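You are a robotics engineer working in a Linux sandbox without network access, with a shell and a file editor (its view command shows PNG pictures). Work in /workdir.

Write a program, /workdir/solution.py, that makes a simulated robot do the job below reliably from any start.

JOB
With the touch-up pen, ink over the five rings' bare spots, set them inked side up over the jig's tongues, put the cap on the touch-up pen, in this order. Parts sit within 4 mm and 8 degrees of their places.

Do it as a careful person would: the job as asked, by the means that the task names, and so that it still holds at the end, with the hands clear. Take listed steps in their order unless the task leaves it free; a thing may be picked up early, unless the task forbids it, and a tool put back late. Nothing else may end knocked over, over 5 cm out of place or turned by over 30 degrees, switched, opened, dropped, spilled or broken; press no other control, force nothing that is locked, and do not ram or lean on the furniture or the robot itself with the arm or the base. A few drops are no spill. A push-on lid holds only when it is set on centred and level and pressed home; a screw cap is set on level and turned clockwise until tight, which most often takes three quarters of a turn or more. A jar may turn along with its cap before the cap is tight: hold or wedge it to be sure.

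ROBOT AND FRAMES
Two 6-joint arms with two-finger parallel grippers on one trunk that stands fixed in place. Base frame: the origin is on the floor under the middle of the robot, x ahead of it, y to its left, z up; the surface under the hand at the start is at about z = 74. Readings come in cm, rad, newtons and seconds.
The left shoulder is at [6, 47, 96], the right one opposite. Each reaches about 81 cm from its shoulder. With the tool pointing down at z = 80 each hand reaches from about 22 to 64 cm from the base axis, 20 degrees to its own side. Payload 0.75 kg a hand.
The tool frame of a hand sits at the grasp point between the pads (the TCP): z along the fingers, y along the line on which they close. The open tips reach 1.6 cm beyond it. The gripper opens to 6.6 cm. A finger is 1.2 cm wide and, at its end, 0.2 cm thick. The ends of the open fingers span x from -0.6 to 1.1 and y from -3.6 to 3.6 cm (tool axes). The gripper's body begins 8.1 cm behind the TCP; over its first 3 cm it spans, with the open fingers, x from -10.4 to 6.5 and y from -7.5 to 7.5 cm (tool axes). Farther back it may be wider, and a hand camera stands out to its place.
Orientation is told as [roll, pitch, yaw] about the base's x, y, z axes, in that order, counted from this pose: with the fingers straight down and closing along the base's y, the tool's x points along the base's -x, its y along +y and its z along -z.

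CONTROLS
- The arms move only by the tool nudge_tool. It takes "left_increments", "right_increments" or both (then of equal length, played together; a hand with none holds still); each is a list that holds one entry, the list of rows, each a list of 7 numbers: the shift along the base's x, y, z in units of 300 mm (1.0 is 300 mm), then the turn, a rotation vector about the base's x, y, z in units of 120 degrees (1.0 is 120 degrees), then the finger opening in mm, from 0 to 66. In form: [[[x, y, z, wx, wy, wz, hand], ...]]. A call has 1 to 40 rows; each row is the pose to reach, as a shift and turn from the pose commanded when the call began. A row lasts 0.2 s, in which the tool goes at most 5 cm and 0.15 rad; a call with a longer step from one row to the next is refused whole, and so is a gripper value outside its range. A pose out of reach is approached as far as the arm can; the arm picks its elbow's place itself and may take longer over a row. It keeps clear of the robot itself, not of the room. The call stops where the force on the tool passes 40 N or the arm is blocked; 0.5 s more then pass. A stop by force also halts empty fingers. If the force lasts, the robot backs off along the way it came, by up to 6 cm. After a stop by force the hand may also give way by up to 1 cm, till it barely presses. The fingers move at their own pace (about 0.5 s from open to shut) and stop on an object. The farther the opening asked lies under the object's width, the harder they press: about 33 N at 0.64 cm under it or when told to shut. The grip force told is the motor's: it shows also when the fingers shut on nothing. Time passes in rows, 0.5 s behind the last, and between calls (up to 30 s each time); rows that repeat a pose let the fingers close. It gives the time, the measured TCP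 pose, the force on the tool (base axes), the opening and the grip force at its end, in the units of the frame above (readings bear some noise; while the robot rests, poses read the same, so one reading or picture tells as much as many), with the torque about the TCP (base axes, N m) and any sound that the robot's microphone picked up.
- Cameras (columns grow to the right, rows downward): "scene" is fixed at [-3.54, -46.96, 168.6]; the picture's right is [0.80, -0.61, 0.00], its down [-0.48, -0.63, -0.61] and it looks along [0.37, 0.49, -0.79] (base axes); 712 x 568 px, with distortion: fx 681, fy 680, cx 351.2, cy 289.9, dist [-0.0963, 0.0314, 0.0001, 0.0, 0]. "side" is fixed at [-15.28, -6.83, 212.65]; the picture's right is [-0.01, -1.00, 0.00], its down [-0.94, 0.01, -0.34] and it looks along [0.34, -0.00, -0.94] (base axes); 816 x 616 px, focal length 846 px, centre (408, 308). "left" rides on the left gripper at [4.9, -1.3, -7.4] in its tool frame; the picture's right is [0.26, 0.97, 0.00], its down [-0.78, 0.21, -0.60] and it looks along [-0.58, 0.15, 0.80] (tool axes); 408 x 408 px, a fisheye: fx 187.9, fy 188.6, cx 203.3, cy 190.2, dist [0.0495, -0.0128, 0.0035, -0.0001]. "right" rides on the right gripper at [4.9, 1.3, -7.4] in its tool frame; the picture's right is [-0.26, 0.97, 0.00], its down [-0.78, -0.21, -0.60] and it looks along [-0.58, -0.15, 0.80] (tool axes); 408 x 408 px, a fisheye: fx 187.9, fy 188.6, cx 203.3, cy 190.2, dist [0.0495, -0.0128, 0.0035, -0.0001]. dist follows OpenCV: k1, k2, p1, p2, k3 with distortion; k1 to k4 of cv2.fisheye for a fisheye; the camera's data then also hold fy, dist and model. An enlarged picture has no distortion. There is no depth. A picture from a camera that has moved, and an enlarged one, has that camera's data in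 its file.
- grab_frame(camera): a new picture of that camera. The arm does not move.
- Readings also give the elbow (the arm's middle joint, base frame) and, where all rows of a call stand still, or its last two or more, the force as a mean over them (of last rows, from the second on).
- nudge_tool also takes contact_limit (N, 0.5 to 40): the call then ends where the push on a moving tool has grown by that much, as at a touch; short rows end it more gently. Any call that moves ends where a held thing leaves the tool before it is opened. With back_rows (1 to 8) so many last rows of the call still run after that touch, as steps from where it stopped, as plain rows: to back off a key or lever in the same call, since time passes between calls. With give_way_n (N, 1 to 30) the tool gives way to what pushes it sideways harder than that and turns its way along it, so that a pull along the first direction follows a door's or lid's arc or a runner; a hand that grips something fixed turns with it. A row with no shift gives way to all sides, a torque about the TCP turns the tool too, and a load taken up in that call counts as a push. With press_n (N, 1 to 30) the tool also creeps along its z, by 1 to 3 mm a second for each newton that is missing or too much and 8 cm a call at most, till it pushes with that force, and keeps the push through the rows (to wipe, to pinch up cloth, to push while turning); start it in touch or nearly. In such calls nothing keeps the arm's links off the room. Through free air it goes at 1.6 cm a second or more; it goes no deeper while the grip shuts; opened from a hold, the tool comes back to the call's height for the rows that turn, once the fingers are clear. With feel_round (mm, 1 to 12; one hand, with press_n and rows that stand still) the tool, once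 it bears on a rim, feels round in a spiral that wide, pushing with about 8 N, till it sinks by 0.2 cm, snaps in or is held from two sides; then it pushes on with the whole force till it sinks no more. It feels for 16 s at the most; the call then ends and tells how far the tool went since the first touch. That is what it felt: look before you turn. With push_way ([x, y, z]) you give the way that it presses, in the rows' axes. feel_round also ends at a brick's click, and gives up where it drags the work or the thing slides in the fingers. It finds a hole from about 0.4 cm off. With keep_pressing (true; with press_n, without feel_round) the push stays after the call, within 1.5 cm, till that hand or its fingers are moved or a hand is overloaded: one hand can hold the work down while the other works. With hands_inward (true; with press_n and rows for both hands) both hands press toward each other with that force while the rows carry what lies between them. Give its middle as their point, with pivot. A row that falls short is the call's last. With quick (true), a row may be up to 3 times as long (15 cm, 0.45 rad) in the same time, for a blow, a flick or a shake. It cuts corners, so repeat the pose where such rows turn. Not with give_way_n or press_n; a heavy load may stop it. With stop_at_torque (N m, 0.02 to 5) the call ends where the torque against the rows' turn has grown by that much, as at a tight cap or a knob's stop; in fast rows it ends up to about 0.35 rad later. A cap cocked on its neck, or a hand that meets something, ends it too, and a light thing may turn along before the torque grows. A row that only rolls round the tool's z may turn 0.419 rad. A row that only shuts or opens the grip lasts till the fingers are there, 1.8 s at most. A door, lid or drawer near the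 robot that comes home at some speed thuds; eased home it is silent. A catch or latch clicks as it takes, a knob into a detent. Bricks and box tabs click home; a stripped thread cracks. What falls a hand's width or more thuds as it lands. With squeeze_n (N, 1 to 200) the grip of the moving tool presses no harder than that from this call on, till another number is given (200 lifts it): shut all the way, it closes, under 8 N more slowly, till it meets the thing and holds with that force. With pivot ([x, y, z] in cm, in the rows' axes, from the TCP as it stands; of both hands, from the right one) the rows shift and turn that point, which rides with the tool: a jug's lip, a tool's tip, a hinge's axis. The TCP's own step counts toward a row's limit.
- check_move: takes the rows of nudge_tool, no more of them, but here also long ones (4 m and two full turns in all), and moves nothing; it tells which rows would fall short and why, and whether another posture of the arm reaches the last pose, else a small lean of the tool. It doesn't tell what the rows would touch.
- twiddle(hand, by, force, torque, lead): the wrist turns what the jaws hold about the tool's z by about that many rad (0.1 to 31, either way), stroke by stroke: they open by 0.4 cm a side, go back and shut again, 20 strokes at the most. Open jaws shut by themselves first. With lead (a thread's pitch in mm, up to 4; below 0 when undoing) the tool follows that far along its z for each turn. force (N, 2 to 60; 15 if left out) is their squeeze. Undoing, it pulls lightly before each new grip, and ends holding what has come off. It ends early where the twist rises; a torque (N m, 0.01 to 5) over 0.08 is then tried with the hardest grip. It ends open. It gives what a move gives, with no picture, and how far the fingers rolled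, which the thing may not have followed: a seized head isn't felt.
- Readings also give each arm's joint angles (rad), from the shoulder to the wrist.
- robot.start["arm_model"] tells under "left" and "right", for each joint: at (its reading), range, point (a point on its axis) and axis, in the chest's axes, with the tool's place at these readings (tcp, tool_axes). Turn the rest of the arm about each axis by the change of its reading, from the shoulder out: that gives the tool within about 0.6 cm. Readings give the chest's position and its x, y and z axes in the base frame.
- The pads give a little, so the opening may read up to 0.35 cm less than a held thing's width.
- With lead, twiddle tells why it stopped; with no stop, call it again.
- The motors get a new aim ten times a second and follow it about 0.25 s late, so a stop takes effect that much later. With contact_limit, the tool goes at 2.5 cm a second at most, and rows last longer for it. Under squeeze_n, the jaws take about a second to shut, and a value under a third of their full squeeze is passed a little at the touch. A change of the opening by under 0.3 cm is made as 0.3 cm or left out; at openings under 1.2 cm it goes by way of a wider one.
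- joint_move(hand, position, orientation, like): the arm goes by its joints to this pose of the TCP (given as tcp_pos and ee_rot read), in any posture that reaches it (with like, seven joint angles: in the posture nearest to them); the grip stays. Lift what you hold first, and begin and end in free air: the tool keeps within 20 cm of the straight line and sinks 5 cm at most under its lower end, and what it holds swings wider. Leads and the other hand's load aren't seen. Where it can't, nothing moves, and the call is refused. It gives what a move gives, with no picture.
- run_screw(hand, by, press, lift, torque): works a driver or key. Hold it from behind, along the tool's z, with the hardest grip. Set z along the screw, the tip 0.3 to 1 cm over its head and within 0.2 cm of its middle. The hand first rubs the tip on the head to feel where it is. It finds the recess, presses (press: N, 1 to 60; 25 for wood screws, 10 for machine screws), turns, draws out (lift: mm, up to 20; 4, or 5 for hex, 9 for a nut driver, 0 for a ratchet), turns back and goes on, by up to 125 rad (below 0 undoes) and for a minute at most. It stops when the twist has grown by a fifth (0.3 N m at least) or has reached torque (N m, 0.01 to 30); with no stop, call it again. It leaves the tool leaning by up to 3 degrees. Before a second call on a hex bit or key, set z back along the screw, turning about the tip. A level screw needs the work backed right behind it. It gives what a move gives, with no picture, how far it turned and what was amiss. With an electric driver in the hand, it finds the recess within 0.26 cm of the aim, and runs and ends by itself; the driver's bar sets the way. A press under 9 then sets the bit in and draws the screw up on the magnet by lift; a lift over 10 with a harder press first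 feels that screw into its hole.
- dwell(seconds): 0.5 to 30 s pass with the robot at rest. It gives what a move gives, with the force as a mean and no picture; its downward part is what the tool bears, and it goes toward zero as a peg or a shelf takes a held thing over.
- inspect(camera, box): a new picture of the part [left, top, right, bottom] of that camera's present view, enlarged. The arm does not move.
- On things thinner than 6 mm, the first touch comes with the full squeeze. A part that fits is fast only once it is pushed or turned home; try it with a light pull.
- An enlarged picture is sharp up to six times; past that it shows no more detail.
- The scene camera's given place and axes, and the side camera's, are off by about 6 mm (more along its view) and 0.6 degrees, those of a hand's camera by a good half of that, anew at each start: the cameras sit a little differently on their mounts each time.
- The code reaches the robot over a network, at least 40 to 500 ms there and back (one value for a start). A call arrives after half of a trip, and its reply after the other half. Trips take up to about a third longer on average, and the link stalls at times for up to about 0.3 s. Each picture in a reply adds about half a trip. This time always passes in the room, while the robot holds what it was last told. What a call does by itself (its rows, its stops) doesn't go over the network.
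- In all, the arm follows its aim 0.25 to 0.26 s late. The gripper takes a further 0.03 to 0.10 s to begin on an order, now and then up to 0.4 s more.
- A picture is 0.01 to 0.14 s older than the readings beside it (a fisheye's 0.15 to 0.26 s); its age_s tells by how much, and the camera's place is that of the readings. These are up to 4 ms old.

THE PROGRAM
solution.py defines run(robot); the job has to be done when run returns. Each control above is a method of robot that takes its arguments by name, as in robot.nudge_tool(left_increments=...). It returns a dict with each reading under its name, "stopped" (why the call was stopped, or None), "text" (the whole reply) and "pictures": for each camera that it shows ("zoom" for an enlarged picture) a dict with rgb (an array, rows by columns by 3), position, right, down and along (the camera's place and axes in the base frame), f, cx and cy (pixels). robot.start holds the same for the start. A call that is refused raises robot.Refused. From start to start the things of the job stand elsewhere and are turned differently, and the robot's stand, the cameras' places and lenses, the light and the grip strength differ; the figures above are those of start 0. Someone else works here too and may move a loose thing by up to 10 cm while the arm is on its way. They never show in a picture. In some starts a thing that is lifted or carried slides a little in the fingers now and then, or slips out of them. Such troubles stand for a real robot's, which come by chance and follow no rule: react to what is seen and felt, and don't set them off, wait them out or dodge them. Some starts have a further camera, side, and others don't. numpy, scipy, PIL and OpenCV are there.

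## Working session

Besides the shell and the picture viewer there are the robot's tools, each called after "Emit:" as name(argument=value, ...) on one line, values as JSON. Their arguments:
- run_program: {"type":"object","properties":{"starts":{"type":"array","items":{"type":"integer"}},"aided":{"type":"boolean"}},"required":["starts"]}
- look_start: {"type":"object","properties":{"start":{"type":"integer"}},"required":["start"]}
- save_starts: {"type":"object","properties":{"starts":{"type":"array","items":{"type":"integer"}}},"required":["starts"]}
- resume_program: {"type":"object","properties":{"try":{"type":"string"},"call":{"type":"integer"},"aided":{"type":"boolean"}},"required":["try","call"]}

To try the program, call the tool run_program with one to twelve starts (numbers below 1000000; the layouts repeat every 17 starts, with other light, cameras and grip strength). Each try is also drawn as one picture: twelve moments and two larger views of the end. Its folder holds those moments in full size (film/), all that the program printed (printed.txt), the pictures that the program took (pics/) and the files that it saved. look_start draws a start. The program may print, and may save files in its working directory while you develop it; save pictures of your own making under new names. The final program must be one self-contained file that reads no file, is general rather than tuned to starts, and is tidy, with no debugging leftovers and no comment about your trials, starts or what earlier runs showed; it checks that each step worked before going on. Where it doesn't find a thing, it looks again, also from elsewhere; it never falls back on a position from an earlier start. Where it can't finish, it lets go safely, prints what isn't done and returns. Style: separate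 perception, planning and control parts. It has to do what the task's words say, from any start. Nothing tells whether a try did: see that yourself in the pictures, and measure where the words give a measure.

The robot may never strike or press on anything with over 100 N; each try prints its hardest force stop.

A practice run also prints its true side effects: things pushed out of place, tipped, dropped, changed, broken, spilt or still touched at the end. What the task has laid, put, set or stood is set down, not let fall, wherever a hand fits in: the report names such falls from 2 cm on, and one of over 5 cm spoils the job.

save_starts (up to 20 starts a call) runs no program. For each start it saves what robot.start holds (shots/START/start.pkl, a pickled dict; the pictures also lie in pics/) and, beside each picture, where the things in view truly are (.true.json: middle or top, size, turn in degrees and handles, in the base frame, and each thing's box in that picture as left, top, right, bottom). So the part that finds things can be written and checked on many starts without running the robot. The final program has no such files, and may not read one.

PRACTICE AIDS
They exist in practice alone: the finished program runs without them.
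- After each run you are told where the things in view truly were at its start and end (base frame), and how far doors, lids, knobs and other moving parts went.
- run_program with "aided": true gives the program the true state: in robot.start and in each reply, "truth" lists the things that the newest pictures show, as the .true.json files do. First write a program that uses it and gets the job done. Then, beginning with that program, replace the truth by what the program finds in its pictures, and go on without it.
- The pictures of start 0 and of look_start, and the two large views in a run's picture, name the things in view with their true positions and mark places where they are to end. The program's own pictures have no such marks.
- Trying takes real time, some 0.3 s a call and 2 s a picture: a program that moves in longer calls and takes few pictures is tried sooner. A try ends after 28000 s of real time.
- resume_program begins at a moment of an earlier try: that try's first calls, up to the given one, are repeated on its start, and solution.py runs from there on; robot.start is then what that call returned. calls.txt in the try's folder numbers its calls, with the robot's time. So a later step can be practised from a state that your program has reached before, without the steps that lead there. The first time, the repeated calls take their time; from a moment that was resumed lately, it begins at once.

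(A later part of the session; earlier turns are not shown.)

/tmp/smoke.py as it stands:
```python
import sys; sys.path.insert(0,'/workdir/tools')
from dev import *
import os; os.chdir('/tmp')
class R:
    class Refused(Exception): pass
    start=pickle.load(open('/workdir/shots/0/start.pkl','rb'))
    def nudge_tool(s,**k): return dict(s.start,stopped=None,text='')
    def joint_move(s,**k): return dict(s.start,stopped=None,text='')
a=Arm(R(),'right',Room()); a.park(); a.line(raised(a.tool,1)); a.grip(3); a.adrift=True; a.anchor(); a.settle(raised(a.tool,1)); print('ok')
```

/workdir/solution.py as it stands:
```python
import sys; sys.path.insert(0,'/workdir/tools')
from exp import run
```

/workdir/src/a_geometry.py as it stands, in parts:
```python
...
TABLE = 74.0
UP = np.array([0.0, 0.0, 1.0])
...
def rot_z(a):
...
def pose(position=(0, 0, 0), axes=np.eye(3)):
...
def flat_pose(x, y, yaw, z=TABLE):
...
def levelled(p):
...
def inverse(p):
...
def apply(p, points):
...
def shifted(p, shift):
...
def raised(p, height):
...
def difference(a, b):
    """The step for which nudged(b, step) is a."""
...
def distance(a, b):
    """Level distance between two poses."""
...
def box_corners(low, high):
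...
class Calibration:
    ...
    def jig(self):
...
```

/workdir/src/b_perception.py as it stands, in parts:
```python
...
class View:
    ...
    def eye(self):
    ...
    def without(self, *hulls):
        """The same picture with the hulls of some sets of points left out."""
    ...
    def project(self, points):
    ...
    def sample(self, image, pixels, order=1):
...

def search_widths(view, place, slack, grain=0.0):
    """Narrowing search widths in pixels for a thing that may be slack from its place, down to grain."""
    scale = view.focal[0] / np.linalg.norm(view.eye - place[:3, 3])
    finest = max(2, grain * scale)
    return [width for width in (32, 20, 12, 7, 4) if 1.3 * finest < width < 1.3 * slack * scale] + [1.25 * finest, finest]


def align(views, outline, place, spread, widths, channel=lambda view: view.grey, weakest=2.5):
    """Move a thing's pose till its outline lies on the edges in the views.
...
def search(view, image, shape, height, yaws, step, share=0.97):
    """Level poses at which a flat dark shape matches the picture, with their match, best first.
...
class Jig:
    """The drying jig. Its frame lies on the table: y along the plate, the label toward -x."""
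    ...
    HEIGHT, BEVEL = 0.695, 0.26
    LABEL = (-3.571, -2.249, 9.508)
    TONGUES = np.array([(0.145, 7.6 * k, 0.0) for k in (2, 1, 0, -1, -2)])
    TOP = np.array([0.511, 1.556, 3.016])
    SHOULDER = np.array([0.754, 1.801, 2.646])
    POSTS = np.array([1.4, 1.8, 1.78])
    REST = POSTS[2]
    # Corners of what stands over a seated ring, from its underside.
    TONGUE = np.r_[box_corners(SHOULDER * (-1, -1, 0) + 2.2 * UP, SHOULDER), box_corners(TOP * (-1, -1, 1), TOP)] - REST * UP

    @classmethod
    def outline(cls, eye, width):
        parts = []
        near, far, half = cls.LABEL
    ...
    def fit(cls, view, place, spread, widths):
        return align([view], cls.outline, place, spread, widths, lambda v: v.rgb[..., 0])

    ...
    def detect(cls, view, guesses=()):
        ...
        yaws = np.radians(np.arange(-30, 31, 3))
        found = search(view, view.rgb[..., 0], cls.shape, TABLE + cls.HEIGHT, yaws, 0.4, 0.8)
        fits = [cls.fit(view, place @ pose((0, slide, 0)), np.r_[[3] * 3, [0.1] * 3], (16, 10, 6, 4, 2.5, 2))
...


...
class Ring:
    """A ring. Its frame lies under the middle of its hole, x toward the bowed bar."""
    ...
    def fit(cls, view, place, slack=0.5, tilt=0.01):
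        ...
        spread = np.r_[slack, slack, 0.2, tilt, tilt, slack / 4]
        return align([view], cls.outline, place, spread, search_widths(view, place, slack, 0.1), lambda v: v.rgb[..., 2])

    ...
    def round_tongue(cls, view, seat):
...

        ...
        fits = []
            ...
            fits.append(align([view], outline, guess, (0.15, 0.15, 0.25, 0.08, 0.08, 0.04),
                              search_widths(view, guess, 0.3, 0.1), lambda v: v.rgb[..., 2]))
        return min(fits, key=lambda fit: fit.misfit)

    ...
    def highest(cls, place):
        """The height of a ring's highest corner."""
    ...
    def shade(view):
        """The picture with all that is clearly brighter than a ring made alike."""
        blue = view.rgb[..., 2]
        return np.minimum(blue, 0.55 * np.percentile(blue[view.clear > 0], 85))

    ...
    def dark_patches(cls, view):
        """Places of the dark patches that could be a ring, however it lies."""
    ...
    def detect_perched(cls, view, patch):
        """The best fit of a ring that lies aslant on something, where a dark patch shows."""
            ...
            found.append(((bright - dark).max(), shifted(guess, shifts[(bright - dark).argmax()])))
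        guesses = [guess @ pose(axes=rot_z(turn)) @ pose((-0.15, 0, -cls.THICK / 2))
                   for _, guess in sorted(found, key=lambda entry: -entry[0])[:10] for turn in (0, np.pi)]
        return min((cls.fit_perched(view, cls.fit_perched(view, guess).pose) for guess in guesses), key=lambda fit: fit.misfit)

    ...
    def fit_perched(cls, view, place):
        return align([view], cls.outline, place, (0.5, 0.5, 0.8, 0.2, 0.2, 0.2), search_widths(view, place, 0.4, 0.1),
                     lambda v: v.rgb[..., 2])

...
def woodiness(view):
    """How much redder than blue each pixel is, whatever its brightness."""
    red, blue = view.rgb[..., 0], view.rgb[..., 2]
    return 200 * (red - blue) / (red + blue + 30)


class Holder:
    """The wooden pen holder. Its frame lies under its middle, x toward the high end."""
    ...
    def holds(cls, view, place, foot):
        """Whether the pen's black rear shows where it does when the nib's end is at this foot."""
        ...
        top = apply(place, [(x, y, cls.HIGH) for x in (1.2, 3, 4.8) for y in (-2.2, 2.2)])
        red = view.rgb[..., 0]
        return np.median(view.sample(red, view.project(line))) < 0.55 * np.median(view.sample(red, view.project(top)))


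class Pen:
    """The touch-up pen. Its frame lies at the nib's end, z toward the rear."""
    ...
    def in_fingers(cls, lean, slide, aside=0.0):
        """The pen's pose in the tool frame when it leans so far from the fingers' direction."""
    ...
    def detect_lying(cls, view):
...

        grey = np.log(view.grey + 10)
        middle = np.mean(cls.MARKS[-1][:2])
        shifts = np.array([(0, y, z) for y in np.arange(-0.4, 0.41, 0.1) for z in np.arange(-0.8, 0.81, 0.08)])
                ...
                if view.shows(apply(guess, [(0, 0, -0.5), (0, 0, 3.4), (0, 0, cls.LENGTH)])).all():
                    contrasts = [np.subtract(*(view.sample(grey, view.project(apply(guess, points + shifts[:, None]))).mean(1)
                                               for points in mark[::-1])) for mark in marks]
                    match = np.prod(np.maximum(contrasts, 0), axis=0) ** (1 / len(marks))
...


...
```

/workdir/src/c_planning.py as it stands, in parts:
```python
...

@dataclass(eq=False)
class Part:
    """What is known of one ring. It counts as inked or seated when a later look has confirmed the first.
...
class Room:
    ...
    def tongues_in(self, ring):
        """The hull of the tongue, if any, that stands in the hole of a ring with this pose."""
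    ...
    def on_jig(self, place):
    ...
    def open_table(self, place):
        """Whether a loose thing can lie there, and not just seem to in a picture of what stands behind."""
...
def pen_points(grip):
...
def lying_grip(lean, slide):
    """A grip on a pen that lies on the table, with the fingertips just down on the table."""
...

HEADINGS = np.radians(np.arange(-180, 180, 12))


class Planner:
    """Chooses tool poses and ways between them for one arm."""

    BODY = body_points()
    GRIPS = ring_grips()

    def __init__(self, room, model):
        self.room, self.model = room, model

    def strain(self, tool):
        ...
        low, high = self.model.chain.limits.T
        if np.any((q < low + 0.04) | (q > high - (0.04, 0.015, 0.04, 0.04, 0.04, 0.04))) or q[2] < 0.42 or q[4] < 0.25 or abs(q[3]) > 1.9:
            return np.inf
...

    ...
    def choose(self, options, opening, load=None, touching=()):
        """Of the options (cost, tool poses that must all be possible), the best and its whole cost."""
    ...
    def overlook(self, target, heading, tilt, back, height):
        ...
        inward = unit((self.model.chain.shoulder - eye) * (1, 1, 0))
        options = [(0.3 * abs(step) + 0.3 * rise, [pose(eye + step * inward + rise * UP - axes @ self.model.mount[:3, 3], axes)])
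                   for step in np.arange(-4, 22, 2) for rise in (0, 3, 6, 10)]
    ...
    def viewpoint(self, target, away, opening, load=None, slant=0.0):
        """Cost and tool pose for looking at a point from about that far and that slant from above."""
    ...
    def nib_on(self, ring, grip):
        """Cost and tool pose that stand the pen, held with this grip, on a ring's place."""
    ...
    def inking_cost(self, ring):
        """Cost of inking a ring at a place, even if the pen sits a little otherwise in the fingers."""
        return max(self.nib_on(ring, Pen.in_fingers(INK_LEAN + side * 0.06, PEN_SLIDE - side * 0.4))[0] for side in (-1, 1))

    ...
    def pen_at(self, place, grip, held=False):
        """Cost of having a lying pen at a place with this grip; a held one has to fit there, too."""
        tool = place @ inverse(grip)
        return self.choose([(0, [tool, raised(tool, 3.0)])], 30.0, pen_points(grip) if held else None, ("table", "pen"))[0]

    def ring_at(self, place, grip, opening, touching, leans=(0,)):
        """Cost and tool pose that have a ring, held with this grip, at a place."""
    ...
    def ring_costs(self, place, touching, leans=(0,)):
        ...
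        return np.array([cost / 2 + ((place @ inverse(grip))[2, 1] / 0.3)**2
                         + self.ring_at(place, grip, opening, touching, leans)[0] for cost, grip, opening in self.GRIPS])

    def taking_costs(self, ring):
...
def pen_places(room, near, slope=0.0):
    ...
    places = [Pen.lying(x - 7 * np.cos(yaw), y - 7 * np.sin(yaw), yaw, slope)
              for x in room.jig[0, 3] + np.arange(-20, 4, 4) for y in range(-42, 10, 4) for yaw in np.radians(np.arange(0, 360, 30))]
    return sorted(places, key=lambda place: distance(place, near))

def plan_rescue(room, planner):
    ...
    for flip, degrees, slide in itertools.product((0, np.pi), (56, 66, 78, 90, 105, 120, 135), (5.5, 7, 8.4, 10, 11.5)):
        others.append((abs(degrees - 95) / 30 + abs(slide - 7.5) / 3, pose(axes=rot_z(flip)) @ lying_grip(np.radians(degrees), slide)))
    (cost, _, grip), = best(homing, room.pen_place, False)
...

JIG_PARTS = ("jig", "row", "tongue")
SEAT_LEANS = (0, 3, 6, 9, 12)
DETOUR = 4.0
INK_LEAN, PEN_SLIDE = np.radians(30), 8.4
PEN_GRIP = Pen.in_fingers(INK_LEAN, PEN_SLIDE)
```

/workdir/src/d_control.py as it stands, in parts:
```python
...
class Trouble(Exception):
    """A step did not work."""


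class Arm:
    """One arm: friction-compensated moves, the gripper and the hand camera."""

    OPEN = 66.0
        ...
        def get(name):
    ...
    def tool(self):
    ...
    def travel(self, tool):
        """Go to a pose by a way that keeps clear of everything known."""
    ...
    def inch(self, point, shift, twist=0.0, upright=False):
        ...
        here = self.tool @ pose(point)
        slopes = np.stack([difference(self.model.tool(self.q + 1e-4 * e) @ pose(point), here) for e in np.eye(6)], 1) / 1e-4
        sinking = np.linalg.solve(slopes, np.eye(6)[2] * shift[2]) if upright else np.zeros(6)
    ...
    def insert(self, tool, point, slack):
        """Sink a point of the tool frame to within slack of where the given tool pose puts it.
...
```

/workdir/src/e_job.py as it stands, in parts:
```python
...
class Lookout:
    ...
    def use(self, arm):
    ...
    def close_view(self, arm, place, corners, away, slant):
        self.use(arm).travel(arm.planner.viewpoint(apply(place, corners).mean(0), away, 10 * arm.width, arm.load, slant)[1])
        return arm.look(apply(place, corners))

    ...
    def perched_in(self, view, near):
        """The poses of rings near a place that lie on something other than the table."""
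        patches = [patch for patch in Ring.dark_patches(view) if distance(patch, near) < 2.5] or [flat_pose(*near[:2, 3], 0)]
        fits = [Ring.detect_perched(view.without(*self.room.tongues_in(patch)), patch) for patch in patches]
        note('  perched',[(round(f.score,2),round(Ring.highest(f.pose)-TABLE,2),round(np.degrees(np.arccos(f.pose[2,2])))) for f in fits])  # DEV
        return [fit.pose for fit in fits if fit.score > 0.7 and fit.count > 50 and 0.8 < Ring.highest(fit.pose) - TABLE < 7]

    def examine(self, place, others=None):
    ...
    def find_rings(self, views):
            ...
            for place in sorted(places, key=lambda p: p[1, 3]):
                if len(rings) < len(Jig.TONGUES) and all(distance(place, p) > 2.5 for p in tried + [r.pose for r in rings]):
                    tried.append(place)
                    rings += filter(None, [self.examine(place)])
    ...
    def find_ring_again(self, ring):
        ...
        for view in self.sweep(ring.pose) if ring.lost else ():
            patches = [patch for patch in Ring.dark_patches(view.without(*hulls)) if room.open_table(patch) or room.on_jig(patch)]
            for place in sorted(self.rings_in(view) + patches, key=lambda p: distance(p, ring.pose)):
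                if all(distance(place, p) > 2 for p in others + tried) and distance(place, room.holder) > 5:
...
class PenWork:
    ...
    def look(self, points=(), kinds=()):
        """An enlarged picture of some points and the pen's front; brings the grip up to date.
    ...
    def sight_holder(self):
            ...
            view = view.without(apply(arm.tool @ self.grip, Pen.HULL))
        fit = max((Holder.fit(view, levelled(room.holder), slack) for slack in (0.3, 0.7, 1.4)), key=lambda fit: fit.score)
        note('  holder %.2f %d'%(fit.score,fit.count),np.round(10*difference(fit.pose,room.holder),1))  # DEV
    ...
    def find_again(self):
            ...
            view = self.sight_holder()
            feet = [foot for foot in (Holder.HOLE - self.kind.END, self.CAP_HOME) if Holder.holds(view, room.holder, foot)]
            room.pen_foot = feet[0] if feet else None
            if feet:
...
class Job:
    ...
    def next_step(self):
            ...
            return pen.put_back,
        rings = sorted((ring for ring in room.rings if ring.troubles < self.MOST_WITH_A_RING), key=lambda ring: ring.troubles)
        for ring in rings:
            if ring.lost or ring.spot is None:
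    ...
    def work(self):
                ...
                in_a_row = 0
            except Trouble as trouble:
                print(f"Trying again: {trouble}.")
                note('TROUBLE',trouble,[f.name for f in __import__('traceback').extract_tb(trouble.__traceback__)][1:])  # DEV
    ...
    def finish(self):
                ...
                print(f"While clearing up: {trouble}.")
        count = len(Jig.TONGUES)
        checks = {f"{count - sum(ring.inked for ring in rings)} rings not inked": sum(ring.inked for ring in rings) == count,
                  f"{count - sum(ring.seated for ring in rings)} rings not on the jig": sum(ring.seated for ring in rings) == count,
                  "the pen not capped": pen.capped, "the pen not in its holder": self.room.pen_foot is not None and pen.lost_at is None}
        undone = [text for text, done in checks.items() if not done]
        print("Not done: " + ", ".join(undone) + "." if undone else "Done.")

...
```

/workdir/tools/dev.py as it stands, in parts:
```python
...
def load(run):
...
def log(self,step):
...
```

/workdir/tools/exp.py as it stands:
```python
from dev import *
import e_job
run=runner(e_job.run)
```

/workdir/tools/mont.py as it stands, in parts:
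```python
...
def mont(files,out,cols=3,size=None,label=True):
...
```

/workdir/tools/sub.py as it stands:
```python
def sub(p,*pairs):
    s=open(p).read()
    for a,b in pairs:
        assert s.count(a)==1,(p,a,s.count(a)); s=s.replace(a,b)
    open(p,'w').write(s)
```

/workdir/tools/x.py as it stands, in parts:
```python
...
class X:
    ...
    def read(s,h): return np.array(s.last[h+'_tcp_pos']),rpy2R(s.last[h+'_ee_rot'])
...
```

```bash
cd /workdir; cp -r src /tmp/src_before_tidy; cat > /tmp/e1.py <<'E'
import sys; sys.path.insert(0,'/workdir/tools')
from sub import sub
sub('src/b_perception.py',
('''    return [width for width in (32, 20, 12, 7, 4) if 1.3 * finest < width < 1.3 * slack * scale] + [1.25 * finest, finest]
''','''    coarse = [width for width in (32, 20, 12, 7, 4) if 1.3 * finest < width < 1.3 * slack * scale]
    return coarse + [1.25 * finest, finest]
'''),
('''SHOULDER), box_corners(TOP * (-1, -1, 1), TOP)] - REST * UP''','''SHOULDER),
                   box_corners(TOP * (-1, -1, 1), TOP)] - REST * UP'''),
('''def search_widths(''','''def red(view):
    return view.rgb[..., 0]


def blue(view):
    return view.rgb[..., 2]


def search_widths('''),
('''spread, widths, lambda v: v.rgb[..., 0])''','''spread, widths, red)'''),
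('''search(view, view.rgb[..., 0], cls.shape''','''search(view, red(view), cls.shape'''),
('''search_widths(view, place, slack, 0.1), lambda v: v.rgb[..., 2])''','''search_widths(view, place, slack, 0.1), blue)'''),
('''search_widths(view, guess, 0.3, 0.1), lambda v: v.rgb[..., 2]))''','''search_widths(view, guess, 0.3, 0.1), blue))'''),
('''        blue = view.rgb[..., 2]
        return np.minimum(blue, 0.55 * np.percentile(blue[view.clear > 0], 85))''','''        return np.minimum(blue(view), 0.55 * np.percentile(blue(view)[view.clear > 0], 85))'''),
('''        guesses = [guess @ pose(axes=rot_z(turn)) @ pose((-0.15, 0, -cls.THICK / 2))
                   for _, guess in sorted(found, key=lambda entry: -entry[0])[:10] for turn in (0, np.pi)]
        return min((cls.fit_perched(view, cls.fit_perched(view, guess).pose) for guess in guesses), key=lambda fit: fit.misfit)''',
'''        guesses = [guess @ pose(axes=rot_z(flip)) @ pose((-0.15, 0, -cls.THICK / 2))
                   for _, guess in sorted(found, key=lambda entry: -entry[0])[:10] for flip in (0, np.pi)]
        fits = [cls.fit_perched(view, cls.fit_perched(view, guess).pose) for guess in guesses]
        return min(fits, key=lambda fit: fit.misfit)'''),
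('''        return align([view], cls.outline, place, (0.5, 0.5, 0.8, 0.2, 0.2, 0.2), search_widths(view, place, 0.4, 0.1),
                     lambda v: v.rgb[..., 2])''','''        spread = (0.5, 0.5, 0.8, 0.2, 0.2, 0.2)
        return align([view], cls.outline, place, spread, search_widths(view, place, 0.4, 0.1), blue)'''),
('''    red, blue = view.rgb[..., 0], view.rgb[..., 2]
    return 200 * (red - blue) / (red + blue + 30)''','''    return 200 * (red(view) - blue(view)) / (red(view) + blue(view) + 30)'''),
('''        red = view.rgb[..., 0]
        return np.median(view.sample(red, view.project(line))) < 0.55 * np.median(view.sample(red, view.project(top)))''',
'''        rear, wood = (np.median(view.sample(red(view), view.project(points))) for points in (line, top))
        return rear < 0.55 * wood'''),
('''        grey = np.log(view.grey + 10)
        middle = np.mean''','''        def brightness(guess, points):
            return view.sample(grey, view.project(apply(guess, points + shifts[:, None]))).mean(1)

        grey = np.log(view.grey + 10)
        middle = np.mean'''),
('''                    contrasts = [np.subtract(*(view.sample(grey, view.project(apply(guess, points + shifts[:, None]))).mean(1)
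                                               for points in mark[::-1])) for mark in marks]''',
'''                    contrasts = [brightness(guess, beside) - brightness(guess, mark) for mark, beside in marks]'''),
)
sub('src/c_planning.py',
('''

JIG_PARTS = ("jig", "row", "tongue")
SEAT_LEANS = (0, 3, 6, 9, 12)
DETOUR = 4.0
INK_LEAN, PEN_SLIDE = np.radians(30), 8.4
PEN_GRIP = Pen.in_fingers(INK_LEAN, PEN_SLIDE)
''',''),
('''HEADINGS = np.radians(np.arange(-180, 180, 12))


''',''),
('''@dataclass(eq=False)
class Part:''','''HEADINGS = np.radians(np.arange(-180, 180, 12))
JIG_PARTS = ("jig", "row", "tongue")
SEAT_LEANS = (0, 3, 6, 9, 12)
# The cost of laying a thing down and taking it anew.
DETOUR = 4.0
INK_LEAN, PEN_SLIDE = np.radians(30), 8.4
PEN_GRIP = Pen.in_fingers(INK_LEAN, PEN_SLIDE)


@dataclass(eq=False)
class Part:'''),
('''        if np.any((q < low + 0.04) | (q > high - (0.04, 0.015, 0.04, 0.04, 0.04, 0.04))) or q[2] < 0.42 or q[4] < 0.25 or abs(q[3]) > 1.9:''',
'''        at_limit = np.any((q < low + 0.04) | (q > high - (0.04, 0.015, 0.04, 0.04, 0.04, 0.04)))
        if at_limit or q[2] < 0.42 or q[4] < 0.25 or abs(q[3]) > 1.9:'''),
('''        options = [(0.3 * abs(step) + 0.3 * rise, [pose(eye + step * inward + rise * UP - axes @ self.model.mount[:3, 3], axes)])''',
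'''        tool = pose(eye - axes @ self.model.mount[:3, 3], axes)
        options = [(0.3 * abs(step) + 0.3 * rise, [shifted(tool, step * inward + rise * UP)])'''),
('''        return max(self.nib_on(ring, Pen.in_fingers(INK_LEAN + side * 0.06, PEN_SLIDE - side * 0.4))[0] for side in (-1, 1))''',
'''        grips = [Pen.in_fingers(INK_LEAN + side * 0.06, PEN_SLIDE - side * 0.4) for side in (-1, 1)]
        return max(self.nib_on(ring, grip)[0] for grip in grips)'''),
('''        tool = place @ inverse(grip)
        return self.choose([(0, [tool, raised(tool, 3.0)])], 30.0, pen_points(grip) if held else None, ("table", "pen"))[0]''',
'''        tool, load = place @ inverse(grip), pen_points(grip) if held else None
        return self.choose([(0, [tool, raised(tool, 3.0)])], 30.0, load, ("table", "pen"))[0]'''),
('''                         + self.ring_at(place, grip, opening, touching, leans)[0] for cost, grip, opening in self.GRIPS])''',
'''                         + self.ring_at(place, grip, opening, touching, leans)[0]
                         for cost, grip, opening in self.GRIPS])'''),
('''              for x in room.jig[0, 3] + np.arange(-20, 4, 4) for y in range(-42, 10, 4) for yaw in np.radians(np.arange(0, 360, 30))]''',
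'''              for x in room.jig[0, 3] + np.arange(-20, 4, 4) for y in range(-42, 10, 4)
              for yaw in np.radians(np.arange(0, 360, 30))]'''),
('''        others.append((abs(degrees - 95) / 30 + abs(slide - 7.5) / 3, pose(axes=rot_z(flip)) @ lying_grip(np.radians(degrees), slide)))''',
'''        grip = pose(axes=rot_z(flip)) @ lying_grip(np.radians(degrees), slide)
        others.append((abs(degrees - 95) / 30 + abs(slide - 7.5) / 3, grip))'''),
)
sub('src/d_control.py',
('''        slopes = np.stack([difference(self.model.tool(self.q + 1e-4 * e) @ pose(point), here) for e in np.eye(6)], 1) / 1e-4''',
'''        nearby = [self.model.tool(self.q + 1e-4 * e) @ pose(point) for e in np.eye(6)]
        slopes = np.stack([difference(there, here) for there in nearby], 1) / 1e-4'''),
)
sub('src/e_job.py',
('''        self.use(arm).travel(arm.planner.viewpoint(apply(place, corners).mean(0), away, 10 * arm.width, arm.load, slant)[1])
        return arm.look(apply(place, corners))''','''        points = apply(place, corners)
        self.use(arm).travel(arm.planner.viewpoint(points.mean(0), away, 10 * arm.width, arm.load, slant)[1])
        return arm.look(points)'''),
('''        patches = [patch for patch in Ring.dark_patches(view) if distance(patch, near) < 2.5] or [flat_pose(*near[:2, 3], 0)]
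        fits = [Ring.detect_perched(view.without(*self.room.tongues_in(patch)), patch) for patch in patches]''',
'''        patches = [patch for patch in Ring.dark_patches(view) if distance(patch, near) < 2.5]
        fits = [Ring.detect_perched(view.without(*self.room.tongues_in(patch)), patch)
                for patch in patches or [flat_pose(*near[:2, 3], 0)]]'''),
('''        return [fit.pose for fit in fits if fit.score > 0.7 and fit.count > 50 and 0.8 < Ring.highest(fit.pose) - TABLE < 7]''',
'''        return [fit.pose for fit in fits
                if fit.score > 0.7 and fit.count > 50 and 0.8 < Ring.highest(fit.pose) - TABLE < 7]'''),
('''                if len(rings) < len(Jig.TONGUES) and all(distance(place, p) > 2.5 for p in tried + [r.pose for r in rings]):
''','''                known = tried + [ring.pose for ring in rings]
                if len(rings) < len(Jig.TONGUES) and all(distance(place, p) > 2.5 for p in known):
'''),
('''            patches = [patch for patch in Ring.dark_patches(view.without(*hulls)) if room.open_table(patch) or room.on_jig(patch)]''',
'''            patches = [patch for patch in Ring.dark_patches(view.without(*hulls))
                       if room.open_table(patch) or room.on_jig(patch)]'''),
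('''        fit = max((Holder.fit(view, levelled(room.holder), slack) for slack in (0.3, 0.7, 1.4)), key=lambda fit: fit.score)''',
'''        fits = [Holder.fit(view, levelled(room.holder), slack) for slack in (0.3, 0.7, 1.4)]
        fit = max(fits, key=lambda fit: fit.score)'''),
('''            feet = [foot for foot in (Holder.HOLE - self.kind.END, self.CAP_HOME) if Holder.holds(view, room.holder, foot)]''',
'''            feet = [foot for foot in (Holder.HOLE - self.kind.END, self.CAP_HOME)
                    if Holder.holds(view, room.holder, foot)]'''),
('''        rings = sorted((ring for ring in room.rings if ring.troubles < self.MOST_WITH_A_RING), key=lambda ring: ring.troubles)
''','''        rings = [ring for ring in room.rings if ring.troubles < self.MOST_WITH_A_RING]
        rings.sort(key=lambda ring: ring.troubles)
'''),
('''        count = len(Jig.TONGUES)
        checks = {f"{count - sum(ring.inked for ring in rings)} rings not inked": sum(ring.inked for ring in rings) == count,
                  f"{count - sum(ring.seated for ring in rings)} rings not on the jig": sum(ring.seated for ring in rings) == count,
                  "the pen not capped": pen.capped, "the pen not in its holder": self.room.pen_foot is not None and pen.lost_at is None}
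        undone = [text for text, done in checks.items() if not done]
''','''        bare = len(Jig.TONGUES) - sum(ring.inked for ring in rings)
        loose = len(Jig.TONGUES) - sum(ring.seated for ring in rings)
        faults = {f"{bare} rings not inked": bare, f"{loose} rings not on the jig": loose,
                  "the pen not capped": not pen.capped,
                  "the pen not in its holder": self.room.pen_foot is None or pen.lost_at is not None}
        undone = [text for text, fault in faults.items() if fault]
'''),
('''            except Trouble as trouble:
                print(f"Trying again''','''            except SETBACKS as trouble:
                print(f"Trying again'''),
('''            except Trouble as trouble:
                print(f"While''','''            except SETBACKS as trouble:
                print(f"While'''),
)
sub('src/d_control.py',('''    """A step did not work."""
''','''    """A step did not work."""


# A fit whose numbers break down is tried again like any other trouble.
SETBACKS = (Trouble, ArithmeticError, ValueError)
'''))
E
python /tmp/e1.py && python /tmp/smoke.py && grep -nE '^.{121,}$' src/*.py | grep -v '# DEV' | cut -c1-200; python tools/build.py final; grep -n -B4 -A3 'class Trouble' solution.py; grep -n -B3 -A6 '^# Planning' solution.py
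python - <<'E'
import ast,collections,re
src=open('/workdir/solution.py').read(); t=ast.parse(src)
names=collections.Counter(re.findall(r'[A-Za-z_]\w*',src))
for n in ast.walk(t):
    if isinstance(n,(ast.FunctionDef,ast.ClassDef)) and names[n.name]<2: print('unused def',n.name)
print([k for k,v in names.items() if v==1 and k.isupper()])
for f in ast.walk(t):
    if isinstance(f,ast.FunctionDef):
        st={n.id for n in ast.walk(f) if isinstance(n,ast.Name) and isinstance(n.ctx,ast.Store)}|{a.arg for a in f.args.args}
        ld={n.id for n in ast.walk(f) if isinstance(n,ast.Name) and isinstance(n.ctx,ast.Load)}
        u=st-ld-{'_','self','cls'}
        if u: print(f.name,u)
at=collections.Counter(n.attr for n in ast.walk(t) if isinstance(n,ast.Attribute) and isinstance(n.ctx,ast.Load))
print({n.attr for n in ast.walk(t) if isinstance(n,ast.Attribute) and isinstance(n.ctx,ast.Store) and not at[n.attr]})
E
```

```text
ok
2584 lines
1442-# ======================================================================================
1443-# Control
1444-# ======================================================================================
1445-
1446:class Trouble(Exception):
1447-    """A step did not work."""
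1448-
1449-
967-
968-
969-# ======================================================================================
970:# Planning
971-# ======================================================================================
972-
973-HEADINGS = np.radians(np.arange(-180, 180, 12))
974-JIG_PARTS = ("jig", "row", "tongue")
975-SEAT_LEANS = (0, 3, 6, 9, 12)
976-# The cost of laying a thing down and taking it anew.
unused def run
['INTER_LINEAR', 'BORDER_CONSTANT', 'MORPH_OPEN', 'CC_STAT_AREA']
outline {'width'}
outline {'width'}
outline {'width'}
sweep {'cost'}
outline {'eye', 'width'}
set()
```

Emit:
run_program(starts=[17,18])

```text
start 17: the program ran to its end; ended at 1089 s after 880 calls; force stops 0; side effects: none; picture: runs/058_start17/film.png
truly, at the start (base frame, cm): touch-up pen middle [40.3, -33.3, 81.7], turned -101.0 degrees; drying jig middle [43.4, 4.0, 75.5], turned -90.0 degrees; coated ring middle [32.3, 22.8, 74.2], turned -115.0 degrees; coated ring middle [33.2, -17.9, 74.2], turned -4.0 degrees; coated ring middle [33.6, 5.6, 74.2], turned 152.0 degrees; coated ring middle [26.1, -3.3, 74.2], turned -51.0 degrees; coated ring middle [26.0, -19.6, 74.2], turned -13.0 degrees; pen holder middle [41.1, -30.1, 77.3], turned -101.0 degrees; pen cap middle [41.6, -27.2, 76.5], turned -101.0 degrees; drying leaflet middle [65.4, 16.3, 87.3], turned -97.0 degrees; ring bundle middle [39.6, -64.0, 76.1], turned -75.0 degrees; lot basket middle [69.6, -38.0, 77.5], turned -86.0 degrees
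truly, at the end (base frame, cm): touch-up pen middle [40.3, -33.3, 82.6], turned -106.0 degrees; drying jig middle [43.4, 4.0, 75.5], turned -90.0 degrees; coated ring middle [43.7, 19.2, 76.0], turned -89.0 degrees; coated ring middle [43.6, 11.6, 76.0], turned 89.0 degrees; coated ring middle [43.7, 3.9, 76.0], turned -90.0 degrees; coated ring middle [43.7, -3.7, 76.0], turned -90.0 degrees; coated ring middle [43.7, -11.3, 76.0], turned -90.0 degrees; ring bundle middle [39.6, -64.0, 76.1], turned -75.0 degrees; pen cap middle [40.3, -33.3, 76.6], turned -107.0 degrees; raw slider middle [28.9, 74.5, 76.5], turned -90.0 degrees; raw rectangle ring middle [33.2, 74.5, 76.5], turned -90.0 degrees; pen holder middle [41.0, -30.2, 77.3], turned -103.0 degrees; raw d-ring middle [37.5, 74.5, 76.6], turned -90.0 degrees; raw rectangle ring middle [41.8, 74.5, 76.5], turned -90.0 degrees; casting holder middle [39.6, 74.5, 74.8], turned -90.0 degrees; raw slider middle [46.1, 74.5, 76.5], turned -90.0 degrees
truly, parts that move: tray left inner wall turns from 90 (shut) to 0 (open) degrees: 0 at the start, 0 to 0 on the way, 0 at the end; tray left wall top turns from 90 (shut) to 0 (open) degrees: 0 at the start, 0 to 0 on the way, 0 at the end; tray left front ear turns from 90 (shut) to 0 (open) degrees: 0 at the start, 0 to 0 on the way, 0 at the end; tray left outer wall turns from 90 (shut) to 0 (open) degrees: 0 at the start, 0 to 0 on the way, 0 at the end
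Trying again: a ring did not go down over its tongue.
Trying again: the left arm was stopped: stopped in row 5 (left hand): the held thing left the tool; the commanded pose is now the measured one.
Done.

start 18: the program ran to its end; ended at 1215 s after 1100 calls; force stops 0; side effects: none; picture: runs/058_start18/film.png
truly, at the start (base frame, cm): touch-up pen middle [30.6, -14.6, 81.7], turned -74.0 degrees; drying jig middle [48.4, 19.0, 75.5], turned -90.0 degrees; coated ring middle [30.6, 39.0, 74.2], turned -63.0 degrees; coated ring middle [41.0, 45.7, 74.2], turned 62.0 degrees; coated ring middle [38.5, 22.5, 74.2], turned -70.0 degrees; coated ring middle [27.1, 9.7, 74.2], turned 57.0 degrees; coated ring middle [41.7, 4.4, 74.2], turned 115.0 degrees; pen cap middle [29.0, -8.6, 76.5], turned -74.0 degrees; pen holder middle [29.8, -11.4, 77.3], turned -74.0 degrees; drying leaflet middle [72.6, 32.9, 87.3], turned -87.0 degrees
truly, at the end (base frame, cm): touch-up pen middle [30.8, -14.8, 82.6], turned -73.0 degrees; drying jig middle [48.4, 19.0, 75.5], turned -90.0 degrees; coated ring middle [48.7, 34.2, 76.0], turned -90.0 degrees; coated ring middle [48.7, 26.6, 76.0], turned -91.0 degrees; coated ring middle [48.7, 19.0, 76.0], turned -90.0 degrees; coated ring middle [48.7, 11.4, 76.0], turned -90.0 degrees; coated ring middle [48.7, 3.8, 76.0], turned -90.0 degrees; ring bundle middle [44.6, -49.0, 76.1], turned -75.0 degrees; tray left front ear middle [33.5, -67.2, 74.1], turned to 0.0 degrees (shut 90.0, open 0.0); tray left inner wall middle [42.6, -61.7, 74.1], turned to 0.0 degrees (shut 90.0, open 0.0); tray left wall top middle [42.6, -64.5, 74.1], turned to 0.0 degrees (shut 90.0, open 0.0); tray left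 outer wall middle [42.6, -67.3, 74.1], turned to 0.0 degrees (shut 90.0, open 0.0); tray front wall middle [33.4, -80.0, 74.1], turned to 0.0 degrees (shut 90.0, open 0.0); tray left back ear middle [51.6, -67.2, 74.1], turned to 0.0 degrees (shut 90.0, open 0.0); tray middle [42.6, -80.0, 74.1], turned -90.0 degrees
truly, parts that move: tray left front ear turns from 90 (shut) to 0 (open) degrees: 0 at the start, 0 to 0 on the way, 0 at the end; tray left inner wall turns from 90 (shut) to 0 (open) degrees: 0 at the start, 0 to 0 on the way, 0 at the end; tray left wall top turns from 90 (shut) to 0 (open) degrees: 0 at the start, 0 to 0 on the way, 0 at the end; tray left outer wall turns from 90 (shut) to 0 (open) degrees: 0 at the start, 0 to 0 on the way, 0 at the end; tray front wall turns from 90 (shut) to 0 (open) degrees: 0 at the start, 0 to 0 on the way, 0 at the end; tray left back ear turns from 90 (shut) to 0 (open) degrees: 0 at the start, 0 to 0 on the way, 0 at the end
Trying again: the pen did not go into its hole.
Done.
```

```bash
cd /workdir/runs/058_start17; ls | head; ls pics | wc -l; grep -n 'left the tool' calls.txt | head; cat printed.txt; tail -3 calls.txt | cut -c1-200; ls pics | tail -5
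```

```text
calls.txt
film
film.png
pics
printed.txt
solution.py
328
Trying again: a ring did not go down over its tongue.
Trying again: the left arm was stopped: stopped in row 5 (left hand): the held thing left the tool; the commanded pose is now the measured one.
Done.
878 1083.4 s inspect
879 1084.8 s nudge_tool
880 1088.5 s nudge_tool
880_zoom.png
881_zoom.json
881_zoom.png
934_zoom.json
934_zoom.png
```

View /workdir/runs/058_start17/film.png

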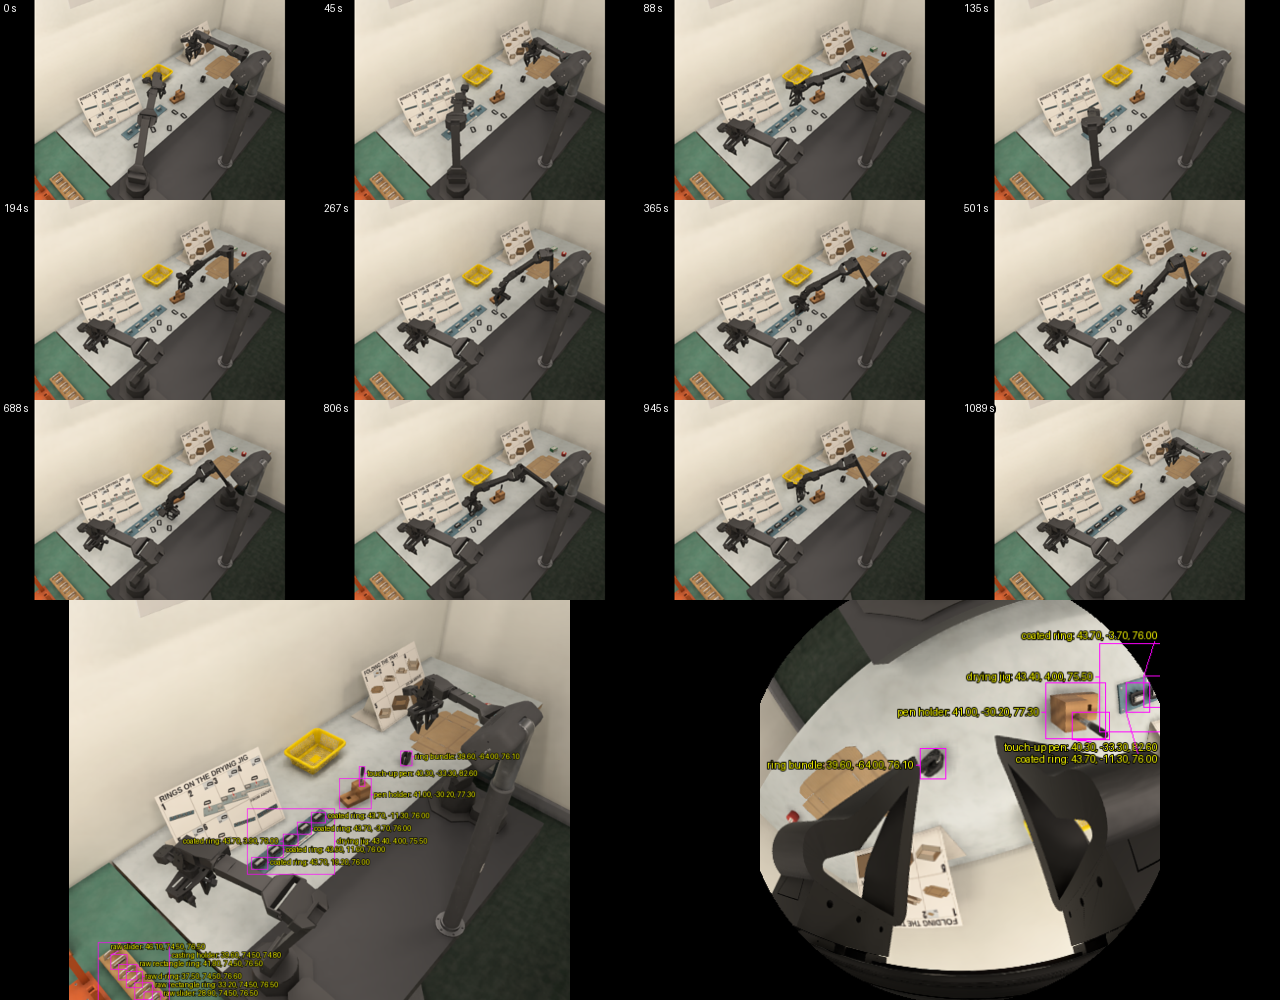

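```bash
cd /workdir; cp solution.py /tmp/final_058.py; python tools/build.py dev
```

```text
(no output)
```

Emit:
run_program(starts=[17], aided=true)

```text
start 17: the program ran to its end; ended at 1238 s after 1024 calls; force stops 0; side effects: none; picture: runs/059_start17/film.png
truly, at the start (base frame, cm): touch-up pen middle [40.3, -33.3, 81.7], turned -101.0 degrees; drying jig middle [43.4, 4.0, 75.5], turned -90.0 degrees; coated ring middle [32.3, 22.8, 74.2], turned -115.0 degrees; coated ring middle [33.2, -17.9, 74.2], turned -4.0 degrees; coated ring middle [33.6, 5.6, 74.2], turned 152.0 degrees; coated ring middle [26.1, -3.3, 74.2], turned -51.0 degrees; coated ring middle [26.0, -19.6, 74.2], turned -13.0 degrees; pen holder middle [41.1, -30.1, 77.3], turned -101.0 degrees; pen cap middle [41.6, -27.2, 76.5], turned -101.0 degrees; drying leaflet middle [65.4, 16.3, 87.3], turned -97.0 degrees; ring bundle middle [39.6, -64.0, 76.1], turned -75.0 degrees; lot basket middle [69.6, -38.0, 77.5], turned -86.0 degrees
truly, at the end (base frame, cm): touch-up pen middle [40.5, -33.2, 82.6], turned -105.0 degrees; drying jig middle [43.4, 4.0, 75.5], turned -90.0 degrees; coated ring middle [43.7, 19.2, 76.0], turned -90.0 degrees; coated ring middle [43.6, 11.6, 76.0], turned -90.0 degrees; coated ring middle [43.6, 4.0, 76.0], turned -90.0 degrees; coated ring middle [43.6, -3.7, 76.0], turned -90.0 degrees; coated ring middle [43.7, -11.2, 76.0], turned -91.0 degrees; ring bundle middle [39.6, -64.0, 76.1], turned -75.0 degrees; raw slider middle [28.9, 74.5, 76.5], turned -90.0 degrees; pen cap middle [40.5, -33.2, 76.6], turned -101.0 degrees; raw rectangle ring middle [33.2, 74.5, 76.5], turned -90.0 degrees; raw d-ring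 middle [37.5, 74.5, 76.6], turned -90.0 degrees; pen holder middle [41.1, -30.1, 77.3], turned -101.0 degrees; raw rectangle ring middle [41.8, 74.5, 76.5], turned -90.0 degrees; casting holder middle [39.6, 74.5, 74.8], turned -90.0 degrees; raw slider middle [46.1, 74.5, 76.5], turned -90.0 degrees
truly, parts that move: tray left inner wall turns from 90 (shut) to 0 (open) degrees: 0 at the start, 0 to 0 on the way, 0 at the end; tray left wall top turns from 90 (shut) to 0 (open) degrees: 0 at the start, 0 to 0 on the way, 0 at the end; tray left front ear turns from 90 (shut) to 0 (open) degrees: 0 at the start, 0 to 0 on the way, 0 at the end; tray left outer wall turns from 90 (shut) to 0 (open) degrees: 0 at the start, 0 to 0 on the way, 0 at the end
Trying again: a spot stays bare.
Trying again: a ring is not where it was.
Trying again: the right arm was stopped: stopped in row 5 (right hand): the held thing left the tool; the commanded pose is now the measured one.
Trying again: the right arm was stopped: stopped in row 5 (right hand): the held thing left the tool; the commanded pose is now the measured one.
Trying again: the right arm fell short of a pose.
Done.
```

```bash
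cd /workdir; grep -E 'STEP|TROUBLE|plan|FORCE|SHORT' runs/059_start17/notes.txt | cut -c1-150 | tr '\n' ';' | sed 's/STEP //g; s/ look / L/g; s/ call / c/g'; echo; python - <<'E'
import sys; sys.path.insert(0,'tools')
from dev import *
d=load('059_start17'); L=d['log']
for i,e in enumerate(L):
    if 'again' in e['tag'] or 'examine' in e['tag'] and i>40:
        print(i,e['tag'],[(np.round(t['centre'],1).tolist(),t.get('tilt'),round(t['yaw'])) for t in e['truth'] if t['name']=='coated ring'][:5] if 'examine' in e['tag'] else '')
E
```

```text
survey t 0.0 L0 c0;stage 4 t 135.1 L28 c61;stage 1 t 135.1 L28 c61;stage 3 t 135.1 L28 c61;stage 2 t 135.1 L28 c61;stage 0 t 135.1 L28 c61;  plan 0 left 19 [35.   -1.92];deliver t 154.9 L31 c78;take_to_ink t 172.4 L33 c91;ink 4 t 195.8 L36 c101;ink 1 t 219.8 L41 c124;TROUBLE a spot stays bare ['ink'];ink 3 t 379.4 L72 c303;ink 2 t 408.9 L77 c334;ink 0 t 431.6 L82 c355;ink 1 t 460.7 L87 c385;ink 4 t 470.0 L89 c390;ink 3 t 475.8 L91 c395;ink 2 t 482.4 L93 c400;ink 0 t 490.1 L95 c405;ink 1 t 496.8 L97 c410;put_back t 506.1 L99 c415;fetch 4 t 566.4 L104 c478;  plan 4 right 19 None;deliver t 588.4 L107 c494;fetch 3 t 615.0 L111 c521;  plan 3 right 8 None;TROUBLE a ring is not where it was ['fetch', 'pick', 'sight_lying'];find_ring_again 3 t 627.3 L112 c526;fetch 2 t 639.0 L115 c532;  plan 2 left 7 None;deliver t 673.7 L118 c556;fetch 0 t 713.9 L122 c596;  plan 0 left 19 None;deliver t 736.1 L125 c614;fetch 1 t 764.5 L129 c641;  plan 1 right 1 [31.86 -1.94];deliver t 794.4 L132 c661;TROUBLE the right arm was stopped: stopped in row 5 (right hand): the held thing left the tool; the commanded pose is now the measured one ['deliver',;find_ring_again 1 t 800.7 L132 c665;fetch 1 t 810.5 L135 c671;  plan 1 right 1 [31.86 -1.94];deliver t 833.9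 L138 c692;fetch 1 t 848.2 L140 c704;  plan 1 left 19 None;deliver t 876.2 L143 c720;fetch 3 t 904.1 L147 c747;  plan 3 right 15 [31.82  4.06];deliver t 940.1 L150 c767;TROUBLE the right arm was stopped: stopped in row 5 (right hand): the held thing left the tool; the commanded pose is now the measured one ['deliver',;find_ring_again 3 t 946.5 L150 c771;fetch 3 t 959.2 L153 c778;  plan 3 right 15 [31.82  4.06];  SHORT ["right hand out of reach, approached as far as the arm can: row 1 (row 1: the arm would meet the robot's body; short by 0.3 cm and 0.0 rad)"];TROUBLE the right arm fell short of a pose ['fetch', 'pick', 'line', 'glide', 'follow', 'send'];fetch 3 t 971.2 L154 c784;  plan 3 right 16 [31.82  4.06];deliver t 988.4 L157 c801;fetch 3 t 1002.6 L159 c812;  plan 3 right 7 None;deliver t 1024.9 L162 c831;check_seat 4 t 1055.1 L166 c862;check_seat 2 t 1059.4 L167 c864;check_seat 0 t 1062.1 L168 c866;check_seat 1 t 1073.2 L169 c869;check_seat 3 t 1075.7 L170 c871;take_to_cap t 1078.2 L171 c873;cap t 1098.3 L174 c882;put_back t 1137.7 L179 c921;
112 work/find_ring_again/sweep 
113 find_ring_again/examine/close_view [([35.0, -1.9, 74.2], 0, -45), ([33.1, -17.8, 74.2], 0, -4), ([33.6, 5.6, 74.2], 0, 152), ([21.5, -8.1, 74.2], 0, -65), ([43.7, -11.2, 76.0], 0, -91)]
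114 find_ring_again/examine/close_view [([35.0, -1.9, 74.2], 0, -45), ([33.1, -17.8, 74.2], 0, -4), ([33.6, 5.6, 74.2], 0, 152), ([21.5, -8.1, 74.2], 0, -65), ([43.7, -11.2, 76.0], 0, -91)]
132 work/find_ring_again/sweep 
133 find_ring_again/examine/close_view [([43.7, 19.2, 76.0], 0, -90), ([33.0, -17.6, 74.2], 0, -7), ([43.6, 4.0, 76.0], 0, -90), ([21.5, -8.1, 74.2], 0, -65), ([43.7, -11.2, 76.0], 0, -91)]
134 find_ring_again/examine/close_view [([43.7, 19.2, 76.0], 0, -90), ([33.0, -17.6, 74.2], 0, -7), ([43.6, 4.0, 76.0], 0, -90), ([21.5, -8.1, 74.2], 0, -65), ([43.7, -11.2, 76.0], 0, -91)]
150 work/find_ring_again/sweep 
151 find_ring_again/examine/close_view [([43.7, 19.2, 76.0], 0, -90), ([43.6, 11.6, 76.0], 0, -90), ([43.6, 4.0, 76.0], 0, -90), ([20.6, -8.4, 74.2], 0, -66), ([43.7, -11.2, 76.0], 0, -91)]
152 find_ring_again/examine/close_view [([43.7, 19.2, 76.0], 0, -90), ([43.6, 11.6, 76.0], 0, -90), ([43.6, 4.0, 76.0], 0, -90), ([20.6, -8.4, 74.2], 0, -66), ([43.7, -11.2, 76.0], 0, -91)]
```

View /workdir/runs/059_start17/m.png

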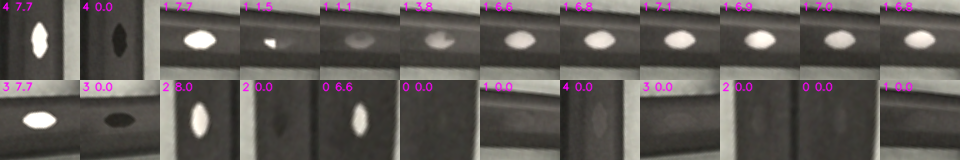

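```bash
cd /workdir/runs/058_start17; grep -E 'grab_frame' calls.txt | tail -3; python - <<'E'
import glob,json,sys
sys.path.insert(0,'/workdir/tools')
from PIL import Image
import numpy as np, cv2
from mont import mont
fs=sorted(glob.glob('pics/*.png'),key=lambda f:int(f.split('/')[1].split('_')[0]))
names=[f.split('/')[1] for f in fs]
k=max(i for i,n in enumerate(names) if 'zoom' not in n)
print(names[k-6:k+10])
ims=[]
for f in fs[k-3:k+9]:
    im=cv2.resize(np.array(Image.open(f).convert('RGB')),(300,300),interpolation=cv2.INTER_AREA); cv2.putText(im,f[5:-4],(4,14),0,.45,(255,0,255),1); ims.append(im)
mont(ims,'/tmp/m.png',4)
E
```

```text
46 91.5 s grab_frame
48 94.6 s grab_frame
515 634.2 s grab_frame
['526_zoom.png', '530_zoom.png', '539_zoom.png', '542_zoom.png', '544_zoom.png', '556_zoom.png', '561_left.png', '564_zoom.png', '567_zoom.png', '570_zoom.png', '572_zoom.png', '589_zoom.png', '592_zoom.png', '599_zoom.png', '604_zoom.png', '606_zoom.png']
```

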